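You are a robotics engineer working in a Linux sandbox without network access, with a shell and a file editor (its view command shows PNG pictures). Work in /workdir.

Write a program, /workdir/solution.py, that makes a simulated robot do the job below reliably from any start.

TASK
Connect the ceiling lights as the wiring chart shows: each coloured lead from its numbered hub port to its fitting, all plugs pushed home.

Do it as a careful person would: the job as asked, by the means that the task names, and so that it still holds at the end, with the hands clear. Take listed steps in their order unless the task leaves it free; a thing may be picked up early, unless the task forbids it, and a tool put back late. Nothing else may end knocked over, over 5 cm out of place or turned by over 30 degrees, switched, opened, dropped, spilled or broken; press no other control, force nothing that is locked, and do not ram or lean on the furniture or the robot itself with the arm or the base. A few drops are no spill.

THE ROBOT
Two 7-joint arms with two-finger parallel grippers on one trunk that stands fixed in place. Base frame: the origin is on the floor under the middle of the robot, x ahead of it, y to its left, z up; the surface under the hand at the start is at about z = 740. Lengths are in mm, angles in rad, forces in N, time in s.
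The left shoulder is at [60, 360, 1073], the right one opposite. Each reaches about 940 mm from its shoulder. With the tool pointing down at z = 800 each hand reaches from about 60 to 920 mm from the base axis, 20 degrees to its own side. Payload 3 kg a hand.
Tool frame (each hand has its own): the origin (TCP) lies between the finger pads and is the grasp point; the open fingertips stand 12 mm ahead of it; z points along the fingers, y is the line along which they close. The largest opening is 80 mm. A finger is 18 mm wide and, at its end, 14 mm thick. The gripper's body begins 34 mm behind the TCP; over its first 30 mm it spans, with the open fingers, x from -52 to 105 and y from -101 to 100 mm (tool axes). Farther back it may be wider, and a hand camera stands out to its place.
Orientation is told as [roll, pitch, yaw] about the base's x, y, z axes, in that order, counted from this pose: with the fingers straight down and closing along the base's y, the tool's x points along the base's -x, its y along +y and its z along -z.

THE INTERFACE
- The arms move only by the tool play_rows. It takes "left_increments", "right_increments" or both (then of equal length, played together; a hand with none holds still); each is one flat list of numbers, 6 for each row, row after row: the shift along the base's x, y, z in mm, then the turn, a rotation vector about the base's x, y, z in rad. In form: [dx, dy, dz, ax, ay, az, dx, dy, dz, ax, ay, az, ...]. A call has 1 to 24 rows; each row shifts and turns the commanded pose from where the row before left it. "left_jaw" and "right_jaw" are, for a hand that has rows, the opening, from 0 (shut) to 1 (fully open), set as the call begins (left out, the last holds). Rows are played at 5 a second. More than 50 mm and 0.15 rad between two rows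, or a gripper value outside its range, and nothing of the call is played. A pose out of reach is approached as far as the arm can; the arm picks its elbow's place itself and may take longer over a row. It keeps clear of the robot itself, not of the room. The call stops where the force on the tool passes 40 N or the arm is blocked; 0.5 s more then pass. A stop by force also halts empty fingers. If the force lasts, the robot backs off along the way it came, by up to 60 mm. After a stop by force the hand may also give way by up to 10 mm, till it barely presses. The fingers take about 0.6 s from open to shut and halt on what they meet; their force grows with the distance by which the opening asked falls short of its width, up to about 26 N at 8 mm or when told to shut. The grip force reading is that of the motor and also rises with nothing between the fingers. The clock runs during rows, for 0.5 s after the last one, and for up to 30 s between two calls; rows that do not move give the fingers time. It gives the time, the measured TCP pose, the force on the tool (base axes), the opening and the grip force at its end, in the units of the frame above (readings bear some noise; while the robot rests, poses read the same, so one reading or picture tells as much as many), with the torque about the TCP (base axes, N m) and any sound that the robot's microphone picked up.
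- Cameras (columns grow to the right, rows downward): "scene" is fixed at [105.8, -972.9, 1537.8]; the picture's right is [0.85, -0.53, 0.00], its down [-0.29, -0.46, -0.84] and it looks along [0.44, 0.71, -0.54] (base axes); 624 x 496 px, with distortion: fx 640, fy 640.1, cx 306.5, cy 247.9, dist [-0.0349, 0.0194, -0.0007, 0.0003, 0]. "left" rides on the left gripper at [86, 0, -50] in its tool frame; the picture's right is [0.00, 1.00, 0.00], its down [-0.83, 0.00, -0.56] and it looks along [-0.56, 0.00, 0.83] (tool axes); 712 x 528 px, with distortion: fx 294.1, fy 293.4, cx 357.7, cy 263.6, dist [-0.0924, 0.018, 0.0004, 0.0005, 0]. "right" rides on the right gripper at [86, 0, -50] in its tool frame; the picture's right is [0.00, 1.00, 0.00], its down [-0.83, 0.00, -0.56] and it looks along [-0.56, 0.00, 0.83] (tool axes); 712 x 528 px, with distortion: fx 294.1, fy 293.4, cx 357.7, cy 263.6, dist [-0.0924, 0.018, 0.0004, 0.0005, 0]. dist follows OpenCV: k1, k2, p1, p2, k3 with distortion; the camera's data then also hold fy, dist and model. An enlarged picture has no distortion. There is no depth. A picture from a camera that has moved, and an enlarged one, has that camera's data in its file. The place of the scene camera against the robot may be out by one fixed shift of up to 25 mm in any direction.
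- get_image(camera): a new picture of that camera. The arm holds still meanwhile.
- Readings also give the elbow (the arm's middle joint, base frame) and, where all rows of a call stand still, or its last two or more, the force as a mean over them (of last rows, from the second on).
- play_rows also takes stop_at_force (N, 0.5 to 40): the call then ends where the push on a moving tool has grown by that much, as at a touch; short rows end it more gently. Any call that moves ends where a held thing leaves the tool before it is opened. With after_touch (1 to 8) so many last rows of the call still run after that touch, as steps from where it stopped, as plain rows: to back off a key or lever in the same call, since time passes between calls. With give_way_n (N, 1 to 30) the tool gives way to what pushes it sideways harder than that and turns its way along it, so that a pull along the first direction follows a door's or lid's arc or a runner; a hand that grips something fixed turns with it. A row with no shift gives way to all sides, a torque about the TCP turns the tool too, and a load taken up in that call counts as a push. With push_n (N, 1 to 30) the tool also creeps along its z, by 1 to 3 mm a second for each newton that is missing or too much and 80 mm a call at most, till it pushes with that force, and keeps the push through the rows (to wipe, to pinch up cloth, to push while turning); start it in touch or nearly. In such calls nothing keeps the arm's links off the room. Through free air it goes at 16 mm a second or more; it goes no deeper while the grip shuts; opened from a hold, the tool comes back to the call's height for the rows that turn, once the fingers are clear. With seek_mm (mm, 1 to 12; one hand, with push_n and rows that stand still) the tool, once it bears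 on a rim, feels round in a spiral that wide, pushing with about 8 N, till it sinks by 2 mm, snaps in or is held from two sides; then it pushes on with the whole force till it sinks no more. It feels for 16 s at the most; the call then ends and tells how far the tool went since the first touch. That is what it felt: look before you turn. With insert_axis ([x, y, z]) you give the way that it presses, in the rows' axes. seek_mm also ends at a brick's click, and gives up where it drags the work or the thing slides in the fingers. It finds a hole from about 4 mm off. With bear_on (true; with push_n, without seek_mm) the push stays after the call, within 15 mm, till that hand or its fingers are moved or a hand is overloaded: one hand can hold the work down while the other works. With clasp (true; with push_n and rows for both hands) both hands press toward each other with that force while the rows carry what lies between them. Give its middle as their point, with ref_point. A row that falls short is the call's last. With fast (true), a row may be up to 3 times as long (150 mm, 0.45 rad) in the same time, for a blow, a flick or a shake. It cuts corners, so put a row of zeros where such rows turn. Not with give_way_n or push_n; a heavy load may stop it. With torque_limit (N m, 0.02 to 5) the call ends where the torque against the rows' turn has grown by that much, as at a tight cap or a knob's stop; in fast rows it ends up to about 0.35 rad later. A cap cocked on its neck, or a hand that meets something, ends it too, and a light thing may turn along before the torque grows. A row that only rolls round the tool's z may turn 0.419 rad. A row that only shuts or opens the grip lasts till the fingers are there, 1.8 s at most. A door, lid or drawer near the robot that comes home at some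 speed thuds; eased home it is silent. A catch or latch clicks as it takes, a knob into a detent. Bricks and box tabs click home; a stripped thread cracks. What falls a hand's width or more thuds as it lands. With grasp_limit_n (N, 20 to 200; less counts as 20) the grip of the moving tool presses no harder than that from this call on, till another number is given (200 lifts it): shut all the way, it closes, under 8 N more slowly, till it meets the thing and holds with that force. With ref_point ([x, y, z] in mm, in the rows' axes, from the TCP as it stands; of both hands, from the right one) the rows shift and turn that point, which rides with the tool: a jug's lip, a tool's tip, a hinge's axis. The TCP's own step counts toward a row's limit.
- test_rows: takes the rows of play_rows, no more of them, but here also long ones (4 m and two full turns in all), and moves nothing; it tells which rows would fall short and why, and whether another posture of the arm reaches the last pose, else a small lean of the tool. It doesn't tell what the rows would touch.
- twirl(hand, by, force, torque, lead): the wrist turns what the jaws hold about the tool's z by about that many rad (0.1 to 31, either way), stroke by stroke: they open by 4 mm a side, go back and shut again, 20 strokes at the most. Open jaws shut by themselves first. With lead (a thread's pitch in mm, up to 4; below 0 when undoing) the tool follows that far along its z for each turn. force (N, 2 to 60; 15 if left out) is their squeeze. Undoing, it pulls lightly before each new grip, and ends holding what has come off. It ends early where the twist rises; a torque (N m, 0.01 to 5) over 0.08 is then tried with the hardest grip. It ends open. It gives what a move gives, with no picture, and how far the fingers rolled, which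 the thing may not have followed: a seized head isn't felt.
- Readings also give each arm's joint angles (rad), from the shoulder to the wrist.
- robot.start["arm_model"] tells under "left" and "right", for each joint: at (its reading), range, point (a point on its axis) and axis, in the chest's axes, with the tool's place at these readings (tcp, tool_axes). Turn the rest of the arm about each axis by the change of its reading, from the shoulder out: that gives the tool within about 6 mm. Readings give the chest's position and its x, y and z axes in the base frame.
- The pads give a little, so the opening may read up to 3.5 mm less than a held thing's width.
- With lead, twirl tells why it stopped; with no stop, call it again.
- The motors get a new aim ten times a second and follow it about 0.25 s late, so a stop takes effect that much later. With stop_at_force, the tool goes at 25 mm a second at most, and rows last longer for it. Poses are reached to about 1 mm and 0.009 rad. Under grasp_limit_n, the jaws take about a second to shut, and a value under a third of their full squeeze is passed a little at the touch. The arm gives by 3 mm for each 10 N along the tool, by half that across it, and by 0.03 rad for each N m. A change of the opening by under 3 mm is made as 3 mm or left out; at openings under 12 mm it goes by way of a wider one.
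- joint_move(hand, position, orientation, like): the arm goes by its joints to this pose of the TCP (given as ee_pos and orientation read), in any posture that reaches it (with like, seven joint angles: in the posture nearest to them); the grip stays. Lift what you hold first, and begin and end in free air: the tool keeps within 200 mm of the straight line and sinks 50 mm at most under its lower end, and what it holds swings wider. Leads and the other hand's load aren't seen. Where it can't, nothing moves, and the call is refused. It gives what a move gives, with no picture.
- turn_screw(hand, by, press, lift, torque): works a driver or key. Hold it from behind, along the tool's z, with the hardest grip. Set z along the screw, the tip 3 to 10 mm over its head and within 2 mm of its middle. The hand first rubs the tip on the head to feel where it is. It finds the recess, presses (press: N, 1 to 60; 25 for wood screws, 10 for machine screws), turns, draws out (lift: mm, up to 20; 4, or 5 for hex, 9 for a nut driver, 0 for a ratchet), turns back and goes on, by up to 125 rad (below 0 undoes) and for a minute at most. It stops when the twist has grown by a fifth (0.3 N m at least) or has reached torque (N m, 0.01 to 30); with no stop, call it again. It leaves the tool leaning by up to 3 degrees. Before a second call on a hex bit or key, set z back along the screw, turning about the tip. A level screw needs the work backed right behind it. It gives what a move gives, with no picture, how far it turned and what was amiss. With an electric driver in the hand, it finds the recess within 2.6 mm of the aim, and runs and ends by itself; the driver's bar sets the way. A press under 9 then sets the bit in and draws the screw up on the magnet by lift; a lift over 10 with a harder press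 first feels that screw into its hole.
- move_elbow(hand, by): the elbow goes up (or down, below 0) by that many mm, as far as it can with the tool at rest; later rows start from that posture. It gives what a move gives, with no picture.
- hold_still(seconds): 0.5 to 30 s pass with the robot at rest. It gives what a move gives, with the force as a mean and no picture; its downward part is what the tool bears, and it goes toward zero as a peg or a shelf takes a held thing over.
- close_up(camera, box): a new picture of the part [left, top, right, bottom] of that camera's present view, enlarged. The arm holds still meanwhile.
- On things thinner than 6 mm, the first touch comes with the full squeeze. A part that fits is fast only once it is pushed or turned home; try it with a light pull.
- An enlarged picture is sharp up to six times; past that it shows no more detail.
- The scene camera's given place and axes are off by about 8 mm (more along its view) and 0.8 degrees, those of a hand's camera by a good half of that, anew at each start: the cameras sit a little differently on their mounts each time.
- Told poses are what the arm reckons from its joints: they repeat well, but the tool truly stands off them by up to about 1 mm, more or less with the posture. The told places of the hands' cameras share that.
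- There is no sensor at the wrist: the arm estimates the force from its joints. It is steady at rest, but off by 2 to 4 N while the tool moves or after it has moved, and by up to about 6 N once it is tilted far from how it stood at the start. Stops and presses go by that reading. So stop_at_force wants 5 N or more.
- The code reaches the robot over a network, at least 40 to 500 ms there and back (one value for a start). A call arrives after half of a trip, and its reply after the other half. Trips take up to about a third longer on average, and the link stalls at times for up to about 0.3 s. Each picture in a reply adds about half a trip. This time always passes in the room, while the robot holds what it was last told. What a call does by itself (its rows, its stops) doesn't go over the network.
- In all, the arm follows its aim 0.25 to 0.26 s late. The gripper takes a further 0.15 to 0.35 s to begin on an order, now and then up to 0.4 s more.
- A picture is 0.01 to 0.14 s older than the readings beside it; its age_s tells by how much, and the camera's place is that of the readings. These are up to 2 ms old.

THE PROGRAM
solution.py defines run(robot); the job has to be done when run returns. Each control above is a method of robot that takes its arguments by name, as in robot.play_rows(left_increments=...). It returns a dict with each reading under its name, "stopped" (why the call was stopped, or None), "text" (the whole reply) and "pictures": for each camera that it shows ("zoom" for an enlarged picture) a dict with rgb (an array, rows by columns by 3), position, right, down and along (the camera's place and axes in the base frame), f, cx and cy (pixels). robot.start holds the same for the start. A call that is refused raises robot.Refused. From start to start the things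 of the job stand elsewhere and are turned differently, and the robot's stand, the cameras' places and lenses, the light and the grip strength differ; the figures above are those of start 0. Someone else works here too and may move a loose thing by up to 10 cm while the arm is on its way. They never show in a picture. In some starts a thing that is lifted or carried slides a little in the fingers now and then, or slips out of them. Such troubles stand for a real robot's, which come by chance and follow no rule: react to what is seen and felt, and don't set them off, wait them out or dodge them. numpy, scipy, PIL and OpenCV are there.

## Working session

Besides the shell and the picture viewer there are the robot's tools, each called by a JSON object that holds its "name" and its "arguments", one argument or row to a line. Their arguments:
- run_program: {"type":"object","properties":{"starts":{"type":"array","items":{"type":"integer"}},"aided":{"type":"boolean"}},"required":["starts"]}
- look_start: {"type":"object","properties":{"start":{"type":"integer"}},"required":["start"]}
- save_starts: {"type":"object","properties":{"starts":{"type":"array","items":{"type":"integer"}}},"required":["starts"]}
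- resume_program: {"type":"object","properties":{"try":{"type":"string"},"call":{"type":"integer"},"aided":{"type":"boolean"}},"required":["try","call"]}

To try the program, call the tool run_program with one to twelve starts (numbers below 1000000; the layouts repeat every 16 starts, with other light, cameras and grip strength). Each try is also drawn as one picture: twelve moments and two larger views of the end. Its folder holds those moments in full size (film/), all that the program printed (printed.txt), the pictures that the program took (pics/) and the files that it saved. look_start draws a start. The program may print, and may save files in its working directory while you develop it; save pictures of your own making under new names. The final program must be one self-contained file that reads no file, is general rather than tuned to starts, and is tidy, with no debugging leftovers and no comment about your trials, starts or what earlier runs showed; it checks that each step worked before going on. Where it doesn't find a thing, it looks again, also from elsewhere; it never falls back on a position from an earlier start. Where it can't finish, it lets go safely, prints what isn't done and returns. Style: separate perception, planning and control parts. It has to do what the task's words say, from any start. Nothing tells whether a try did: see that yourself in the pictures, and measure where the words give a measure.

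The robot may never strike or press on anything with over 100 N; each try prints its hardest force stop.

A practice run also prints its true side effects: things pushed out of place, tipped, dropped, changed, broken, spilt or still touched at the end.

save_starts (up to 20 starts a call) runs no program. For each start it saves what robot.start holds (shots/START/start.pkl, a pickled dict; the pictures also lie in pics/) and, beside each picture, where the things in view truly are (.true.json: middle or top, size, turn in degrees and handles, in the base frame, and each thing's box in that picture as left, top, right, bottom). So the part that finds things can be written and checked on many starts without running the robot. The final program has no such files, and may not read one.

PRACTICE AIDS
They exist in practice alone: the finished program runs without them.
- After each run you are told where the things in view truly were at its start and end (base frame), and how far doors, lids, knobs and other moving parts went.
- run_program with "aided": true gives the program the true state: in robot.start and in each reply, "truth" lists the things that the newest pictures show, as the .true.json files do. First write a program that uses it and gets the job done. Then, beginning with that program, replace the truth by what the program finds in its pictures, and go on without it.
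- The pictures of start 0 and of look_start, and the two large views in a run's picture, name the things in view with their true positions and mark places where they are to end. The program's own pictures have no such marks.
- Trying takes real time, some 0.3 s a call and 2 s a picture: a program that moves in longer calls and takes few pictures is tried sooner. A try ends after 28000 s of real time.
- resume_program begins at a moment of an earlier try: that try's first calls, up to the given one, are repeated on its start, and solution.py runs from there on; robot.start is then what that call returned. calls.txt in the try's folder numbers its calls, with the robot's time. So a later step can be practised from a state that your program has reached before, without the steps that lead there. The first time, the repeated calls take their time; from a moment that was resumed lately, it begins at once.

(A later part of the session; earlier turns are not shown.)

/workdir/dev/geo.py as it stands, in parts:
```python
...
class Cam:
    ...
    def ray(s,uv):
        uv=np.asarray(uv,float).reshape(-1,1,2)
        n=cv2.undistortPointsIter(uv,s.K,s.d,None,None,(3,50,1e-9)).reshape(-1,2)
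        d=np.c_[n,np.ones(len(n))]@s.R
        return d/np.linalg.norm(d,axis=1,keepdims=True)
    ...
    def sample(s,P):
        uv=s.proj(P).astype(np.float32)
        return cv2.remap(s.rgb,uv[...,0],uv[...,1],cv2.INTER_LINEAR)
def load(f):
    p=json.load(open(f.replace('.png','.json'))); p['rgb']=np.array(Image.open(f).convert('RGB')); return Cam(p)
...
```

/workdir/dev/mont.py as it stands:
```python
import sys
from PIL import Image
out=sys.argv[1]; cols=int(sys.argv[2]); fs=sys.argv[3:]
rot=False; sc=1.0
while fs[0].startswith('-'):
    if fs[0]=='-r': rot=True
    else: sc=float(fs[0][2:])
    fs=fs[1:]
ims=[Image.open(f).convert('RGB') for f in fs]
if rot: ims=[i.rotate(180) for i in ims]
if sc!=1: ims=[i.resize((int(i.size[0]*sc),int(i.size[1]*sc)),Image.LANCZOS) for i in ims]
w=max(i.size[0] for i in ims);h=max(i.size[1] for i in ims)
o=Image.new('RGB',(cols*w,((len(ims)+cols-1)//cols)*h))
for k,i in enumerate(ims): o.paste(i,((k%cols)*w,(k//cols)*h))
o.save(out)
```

{"name": "run_program", "arguments": {
  "starts": [1,3,13,10],
  "aided": true
}}

```text
start 1: the program ran to its end; ended at 41 s after 36 calls; force stops 0; side effects: none; picture: runs/007_start1/film.png
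truly, at the start (base frame, mm): white lead middle [677.0, -289.0, 744.0]; white plug middle [694.0, -136.0, 749.0], turned 31.0 degrees; white plug middle [645.0, -166.0, 749.0], turned 32.0 degrees; red lead middle [843.0, -299.0, 785.0]; red plug middle [716.0, -315.0, 749.0], turned 109.0 degrees; red plug middle [735.0, -369.0, 749.0], turned 109.0 degrees; blue lead middle [842.0, 385.0, 744.0]; blue plug middle [716.0, 363.0, 749.0], turned 89.0 degrees; blue plug middle [715.0, 305.0, 749.0], turned 89.0 degrees; black lead middle [705.0, 142.0, 744.0]; black plug middle [678.0, -10.0, 749.0], turned -179.0 degrees; black plug middle [736.0, -9.0, 749.0], turned -179.0 degrees
truly, at the end (base frame, mm): white lead middle [677.0, -289.0, 744.0]; white plug middle [694.0, -136.0, 749.0], turned 31.0 degrees; white plug middle [645.0, -166.0, 749.0], turned 32.0 degrees; red lead middle [843.0, -299.0, 785.0]; red plug middle [716.0, -315.0, 749.0], turned 109.0 degrees; red plug middle [735.0, -369.0, 749.0], turned 109.0 degrees; blue lead middle [842.0, 385.0, 744.0]; blue plug middle [716.0, 363.0, 749.0], turned 89.0 degrees; blue plug middle [715.0, 305.0, 749.0], turned 89.0 degrees; black lead middle [705.0, 142.0, 744.0]; black plug middle [678.0, -10.0, 749.0], turned -179.0 degrees; black plug middle [736.0, -9.0, 749.0], turned -179.0 degrees
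['stopped', 'text', 'taken', 'truth', 'pictures']

start 3: the program ran to its end; ended at 41 s after 36 calls; force stops 0; side effects: none; picture: runs/007_start3/film.png
truly, at the start (base frame, mm): white lead middle [690.0, -203.0, 744.0]; white plug middle [679.0, -49.0, 749.0], turned 15.0 degrees; white plug middle [623.0, -64.0, 749.0], turned 15.0 degrees; red lead middle [807.0, -378.0, 744.0]; red plug middle [651.0, -394.0, 749.0], turned 124.0 degrees; red plug middle [683.0, -442.0, 749.0], turned 124.0 degrees; blue lead middle [822.0, 483.0, 744.0]; blue plug middle [668.0, 476.0, 749.0], turned 103.0 degrees; blue plug middle [682.0, 420.0, 749.0], turned 103.0 degrees; black lead middle [569.0, 189.0, 744.0]; black plug middle [597.0, 37.0, 749.0], turned -159.0 degrees; black plug middle [651.0, 59.0, 749.0], turned -159.0 degrees
truly, at the end (base frame, mm): white lead middle [690.0, -203.0, 744.0]; white plug middle [679.0, -49.0, 749.0], turned 15.0 degrees; white plug middle [623.0, -64.0, 749.0], turned 15.0 degrees; red lead middle [807.0, -378.0, 744.0]; red plug middle [651.0, -394.0, 749.0], turned 124.0 degrees; red plug middle [683.0, -442.0, 749.0], turned 124.0 degrees; blue lead middle [822.0, 483.0, 744.0]; blue plug middle [668.0, 476.0, 749.0], turned 103.0 degrees; blue plug middle [682.0, 420.0, 749.0], turned 103.0 degrees; black lead middle [569.0, 189.0, 744.0]; black plug middle [597.0, 37.0, 749.0], turned -159.0 degrees; black plug middle [651.0, 59.0, 749.0], turned -159.0 degrees
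['stopped', 'text', 'taken', 'truth', 'pictures']

start 13: the program ran to its end; ended at 39 s after 36 calls; force stops 0; side effects: none; picture: runs/007_start13/film.png
truly, at the start (base frame, mm): white lead middle [695.0, -292.0, 744.0]; white plug middle [647.0, -145.0, 749.0], turned 29.0 degrees; white plug middle [596.0, -173.0, 749.0], turned 29.0 degrees; red lead middle [801.0, -554.0, 744.0]; red plug middle [656.0, -504.0, 749.0], turned 82.0 degrees; red plug middle [648.0, -561.0, 749.0], turned 82.0 degrees; blue lead middle [803.0, 355.0, 744.0]; blue plug middle [649.0, 347.0, 749.0], turned 104.0 degrees; blue plug middle [663.0, 290.0, 749.0], turned 104.0 degrees; black lead middle [652.0, 184.0, 744.0]; black plug middle [648.0, 36.0, 749.0], turned -170.0 degrees; black plug middle [705.0, 46.0, 749.0], turned -170.0 degrees
truly, at the end (base frame, mm): white lead middle [695.0, -292.0, 744.0]; white plug middle [647.0, -145.0, 749.0], turned 29.0 degrees; white plug middle [596.0, -173.0, 749.0], turned 29.0 degrees; red lead middle [801.0, -554.0, 744.0]; red plug middle [656.0, -504.0, 749.0], turned 82.0 degrees; red plug middle [648.0, -561.0, 749.0], turned 82.0 degrees; blue lead middle [803.0, 355.0, 744.0]; blue plug middle [649.0, 347.0, 749.0], turned 104.0 degrees; blue plug middle [663.0, 290.0, 749.0], turned 104.0 degrees; black lead middle [652.0, 184.0, 744.0]; black plug middle [648.0, 36.0, 749.0], turned -170.0 degrees; black plug middle [705.0, 46.0, 749.0], turned -170.0 degrees
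['stopped', 'text', 'taken', 'truth', 'pictures']

start 10: the program ran to its end; ended at 45 s after 36 calls; force stops 0; side effects: none; picture: runs/007_start10/film.png
truly, at the start (base frame, mm): white lead middle [667.0, -258.0, 744.0]; white plug middle [727.0, -114.0, 749.0], turned -7.0 degrees; white plug middle [670.0, -107.0, 749.0], turned -7.0 degrees; red lead middle [798.0, -471.0, 744.0]; red plug middle [675.0, -380.0, 749.0], turned 64.0 degrees; red plug middle [650.0, -432.0, 749.0], turned 64.0 degrees; blue lead middle [799.0, 382.0, 745.0]; blue plug middle [711.0, 316.0, 749.0], turned 97.0 degrees; blue plug middle [718.0, 258.0, 749.0], turned 97.0 degrees; black lead middle [663.0, 251.0, 744.0]; black plug middle [611.0, 134.0, 749.0], turned 141.0 degrees; black plug middle [656.0, 97.0, 749.0], turned 141.0 degrees
truly, at the end (base frame, mm): white lead middle [667.0, -258.0, 744.0]; white plug middle [727.0, -114.0, 749.0], turned -7.0 degrees; white plug middle [670.0, -107.0, 749.0], turned -7.0 degrees; red lead middle [798.0, -471.0, 744.0]; red plug middle [675.0, -380.0, 749.0], turned 64.0 degrees; red plug middle [650.0, -432.0, 749.0], turned 64.0 degrees; blue lead middle [799.0, 382.0, 745.0]; blue plug middle [711.0, 316.0, 749.0], turned 97.0 degrees; blue plug middle [718.0, 258.0, 749.0], turned 97.0 degrees; black lead middle [663.0, 251.0, 744.0]; black plug middle [611.0, 134.0, 749.0], turned 141.0 degrees; black plug middle [656.0, 97.0, 749.0], turned 141.0 degrees
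['stopped', 'text', 'taken', 'truth', 'pictures']
```

```bash
cd /workdir && ls runs && P=runs/007_start1/pics; python3 dev/mont.py v/m.png 3 -r -s0.8 $(ls $P/*.png | sed -n '4,12p')
```

```text
002_start0
003_start0
004_start0
005_start0
006_start0
007_start1
007_start10
007_start13
007_start3
```

View /workdir/v/m.png

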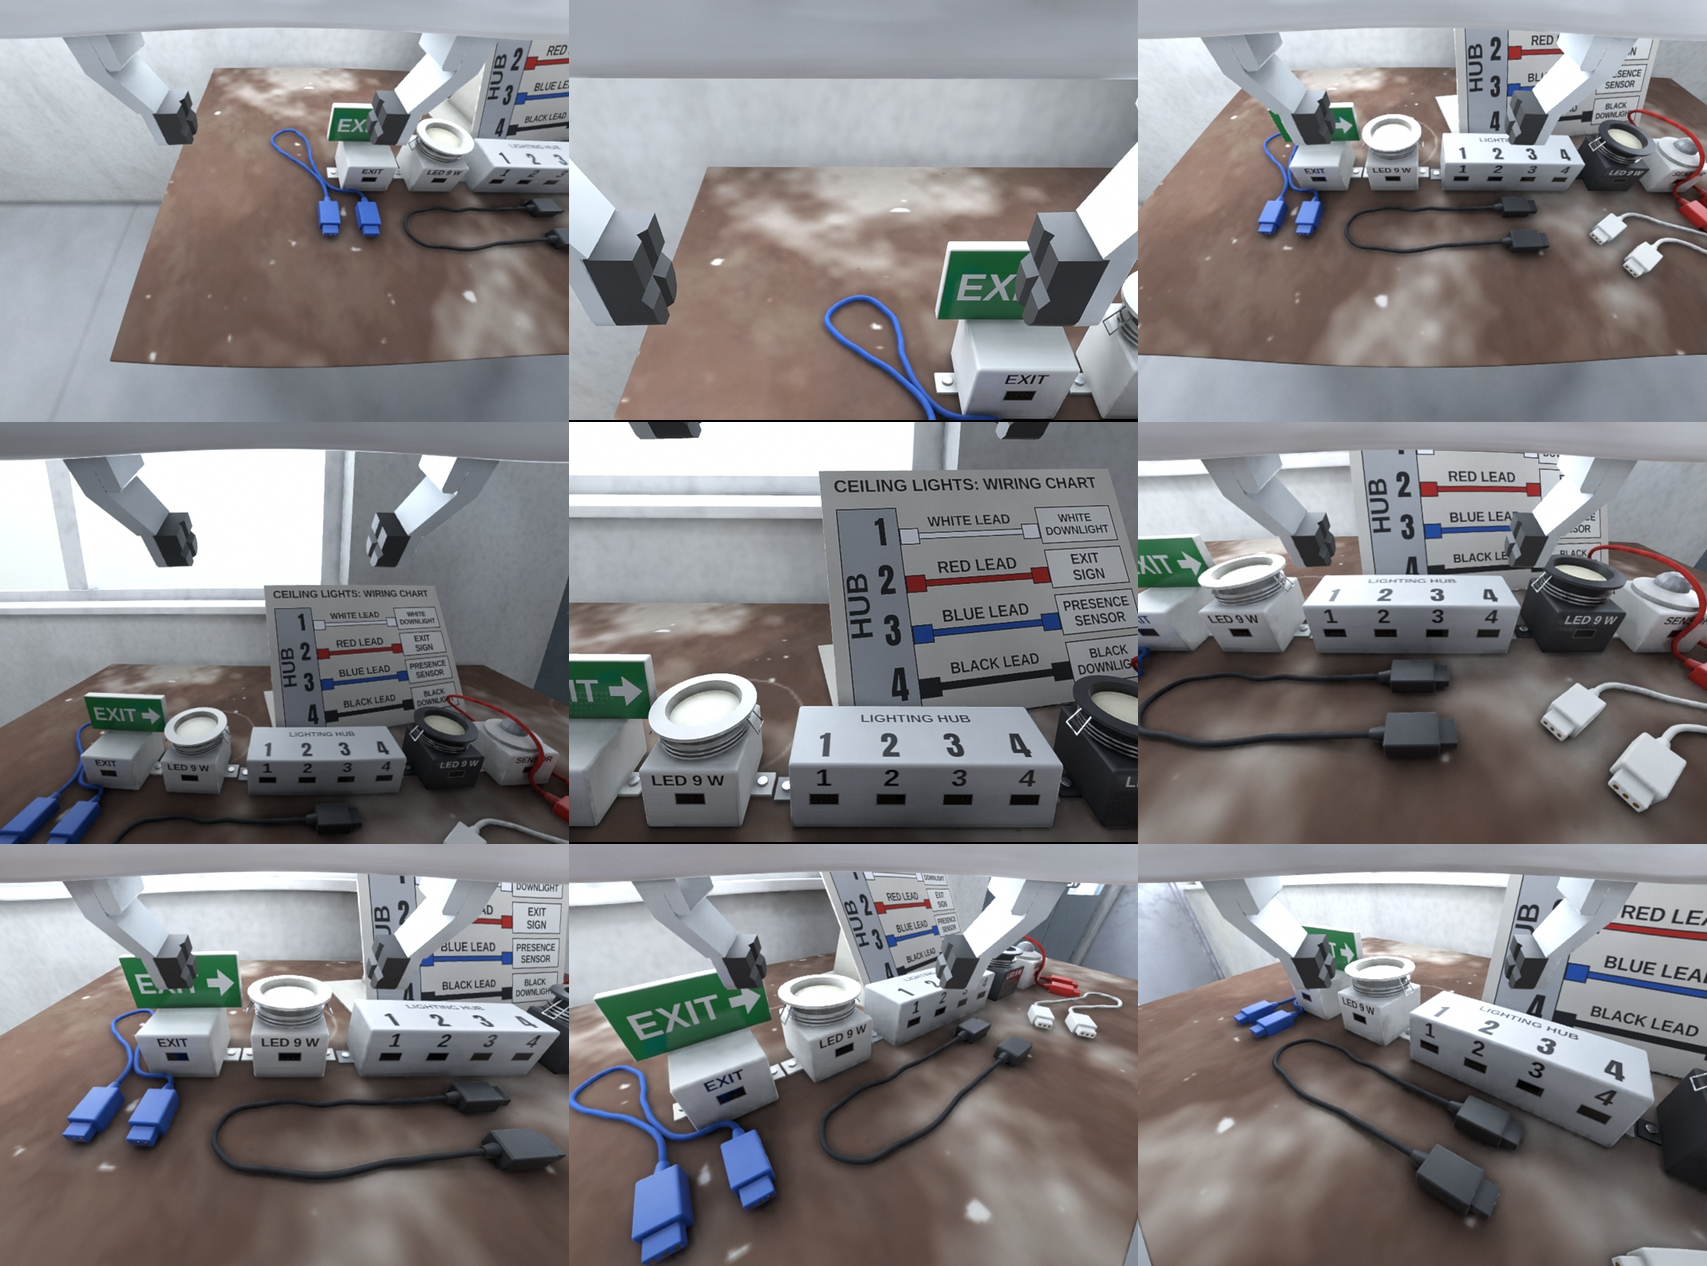

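```bash
cd /workdir && cat > dev/ba.py <<'EOF'
import sys; sys.path.insert(0,'dev')
from geo import *
from scipy.spatial.transform import Rotation as Rot
from scipy.optimize import least_squares
import itertools, time
def feats(c):
    g=cv2.cvtColor(c.rgb,cv2.COLOR_RGB2GRAY)
    m=np.zeros_like(g); m[:335]=255; m[:470,290:420]=255
    k,d=cv2.SIFT_create(contrastThreshold=0.01,enable_precise_upscale=True).detectAndCompute(g,m)
    uv=np.array([p.pt for p in k]); return c.ray(uv)@c.R.T,d
def rays(c,n,x):
    R=Rot.from_rotvec(x[:3]).as_matrix()
    return c.pos+x[3:6]@c.R, n@R.T@c.R
def gap(a,na,b,nb,x):
    pa,da=rays(a,na,x); pb,db=rays(b,nb,x)
    w=np.cross(da,db); s=np.linalg.norm(w,axis=1); base=pb-pa
    ta=np.einsum('ij,ij->i',np.cross(base,db),w)/s**2; tb=np.einsum('ij,ij->i',np.cross(base,da),w)/s**2
    return (w@base)/s/np.hypot(ta,tb)*294,ta,tb,pa+da*ta[:,None]
def calib(cs):
    F=[feats(c) for c in cs]; M=[]
    for i,j in itertools.combinations(range(len(cs)),2):
        mm=[m for m,n in cv2.BFMatcher().knnMatch(F[i][1],F[j][1],k=2) if m.distance<0.75*n.distance]
        if not mm: continue
        na=F[i][0][[m.queryIdx for m in mm]]; nb=F[j][0][[m.trainIdx for m in mm]]
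        e,ta,tb,P=gap(cs[i],na,cs[j],nb,np.zeros(6))
        k=(abs(e)<10)&(ta>80)&(tb>80)&(ta<900)&(tb<900)
        if k.sum()>3: M.append((i,j,na[k],nb[k]))
    def f(x): return np.concatenate([gap(cs[i],na,cs[j],nb,x)[0] for i,j,na,nb in M])
    x=np.zeros(6)
    for s in (2,0.5):
        r=least_squares(f,x,loss='cauchy',f_scale=s,x_scale=[.003]*3+[1]*3); x=r.x
    e=f(x); P=np.vstack([gap(cs[i],na,cs[j],nb,x)[3] for i,j,na,nb in M])[abs(e)<1]
    z=P[(abs(P[:,2]-740)<6)&(P[:,0]<770),2]
    sd=np.sqrt(np.diag(np.linalg.inv(r.jac.T@r.jac)))*0.4
    print(len(e),np.median(abs(e)).round(2),np.degrees(x[:3]).round(2),x[3:].round(2),'sd',np.degrees(sd[:3]).round(2),sd[3:].round(2),'table',len(z),np.median(z).round(2))
    return x
def fix(c,x):
    import copy; c=copy.copy(c); R=Rot.from_rotvec(x[:3]).as_matrix()
    c.pos=c.pos+x[3:6]@c.R; c.R=R.T@c.R; return c
if __name__=='__main__':
  X={}
  for s in (1,3,10,13):
    V=pickle.load(open(f'runs/007_start{s}/views.pkl','rb'))
    for h in('left','right'):
        cs=[Cam(v['pic']) for v in V if v['hand']==h and v['tag'] in('survey','row','chart')]
        t=time.time(); X[s,h]=calib(cs)
  pickle.dump(X,open('dev/X.pkl','wb'))
  ims=[]
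  for (s,h),x in X.items():
    V=pickle.load(open(f'runs/007_start{s}/views.pkl','rb'))
    v=[v for v in V if v['hand']==h and v['tag']=='fingers'][0]
    c=fix(Cam(v['pic']),x); p,R=v['pose']
    ys=np.arange(-60,60,0.15); zs=np.arange(-12,18,0.15)
    G=np.stack(np.broadcast_arrays(9.,ys[None,:],zs[:,None]),-1)@R.T+p
    im=c.sample(G).copy()
    for y in(-54,-49,-40,40,49,54): im[::3,int(round((y+60)/.15))]=(255,0,0)
    for z in(-5,12): im[int(round((z+12)/.15)),::3]=(255,0,0)
    ims.append(im)
  Image.fromarray(np.hstack([np.vstack(ims[:4]),np.vstack(ims[4:])])).save('v/m.png')
EOF
time python3 dev/ba.py
```

```text
1065 0.29 [-0.51 -0.04 -0.11] [-0.42  1.42 -5.48] sd [0.02 0.03 0.01] [0.16 0.28 0.1 ] table 142 739.67
1113 0.27 [-0.02 -0.63 -0.18] [ 4.75 -0.14 -0.82] sd [0.02 0.03 0.02] [0.15 0.26 0.11] table 99 740.18
929 0.28 [-0.06  0.19 -0.6 ] [-0.76  2.32  1.03] sd [0.03 0.03 0.02] [0.17 0.32 0.11] table 140 739.32
1192 0.21 [-0.08  0.1  -0.38] [ 0.12  3.48 -3.18] sd [0.02 0.02 0.01] [0.14 0.24 0.1 ] table 174 742.0
1141 0.22 [-0.67 -0.23 -0.23] [-1.33 -1.18 -4.56] sd [0.02 0.02 0.01] [0.15 0.27 0.09] table 127 740.59
1023 0.28 [-0.02  0.43 -0.25] [ 0.65 -3.66  0.43] sd [0.02 0.03 0.02] [0.16 0.25 0.11] table 126 741.55
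1043 0.22 [-0.3  -0.01 -0.04] [-1.76 -1.03  6.66] sd [0.02 0.03 0.01] [0.16 0.28 0.1 ] table 130 741.08
1088 0.22 [-0.11  0.   -0.49] [-4.19 -0.88 -5.55] sd [0.02 0.03 0.01] [0.15 0.27 0.1 ] table 145 740.34
real	0m8.256s
user	0m10.710s
sys	0m0.725s
```

View /workdir/v/m.png

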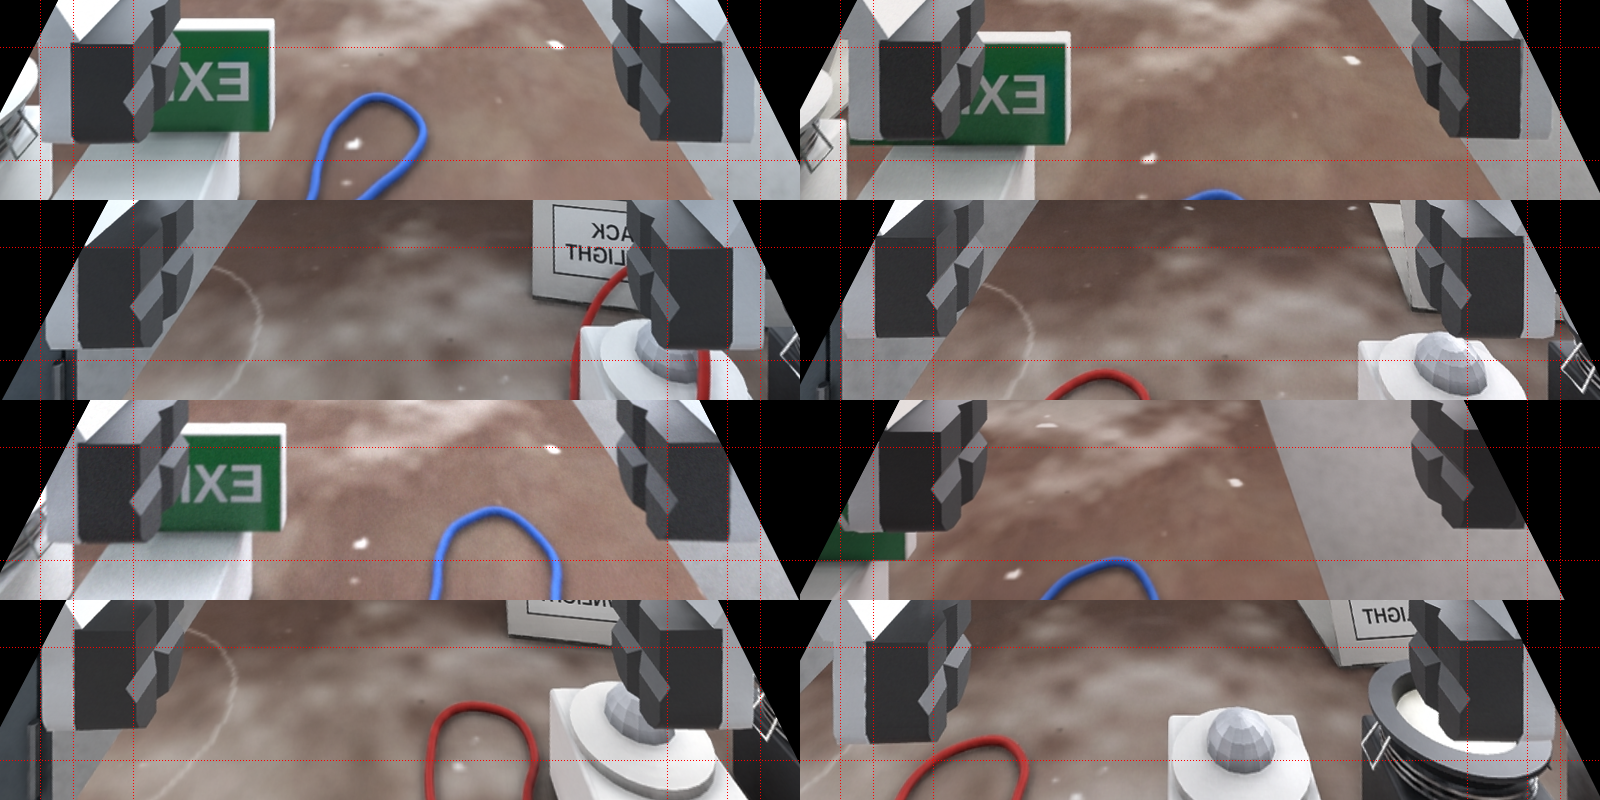

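```bash
cd /workdir && cat > dev/dims.py <<'EOF'
import sys; sys.path.insert(0,'dev')
from ba import *
X=pickle.load(open('dev/X.pkl','rb'))
s=10
V=pickle.load(open(f'runs/007_start{s}/views.pkl','rb'))
cs=[(v['hand'],v['tag'],fix(Cam(v['pic']),X[s,v['hand']])) for v in V if v['tag'] in('row','survey','chartz')]
ys=np.arange(360,-390,-0.4); zs=np.arange(870,730,-0.4)
ims=[]
for k in (2,3,4,9,10,11):
    G=np.stack(np.broadcast_arrays(775.,ys[None,:],zs[:,None]),-1)
    im=cs[k][2].sample(G).copy()
    for z in (740,770,796,800,824): im[int((870-z)/.4),::4]=(255,0,0)
    for y in range(-350,351,50): im[::4,int((360-y)/.4)]=(0,255,0)
    ims.append(im[100:])
Image.fromarray(np.vstack(ims)).save('v/m.png')
xs=np.arange(900,740,-0.4)
ims=[]
for k,z in ((1,800),(1,824),(8,824),(8,796)):
    G=np.stack(np.broadcast_arrays(xs[:,None],ys[None,:],float(z)),-1)
    im=cs[k][2].sample(G).copy()
    for x in (775,800,825,850): im[int((900-x)/.4),::4]=(255,0,0)
    for y in range(-350,351,50): im[::4,int((360-y)/.4)]=(0,255,0)
    ims.append(im[60:360])
Image.fromarray(np.vstack(ims)).save('v/m2.png')
EOF
python3 dev/dims.py
```

```text
(no output)
```

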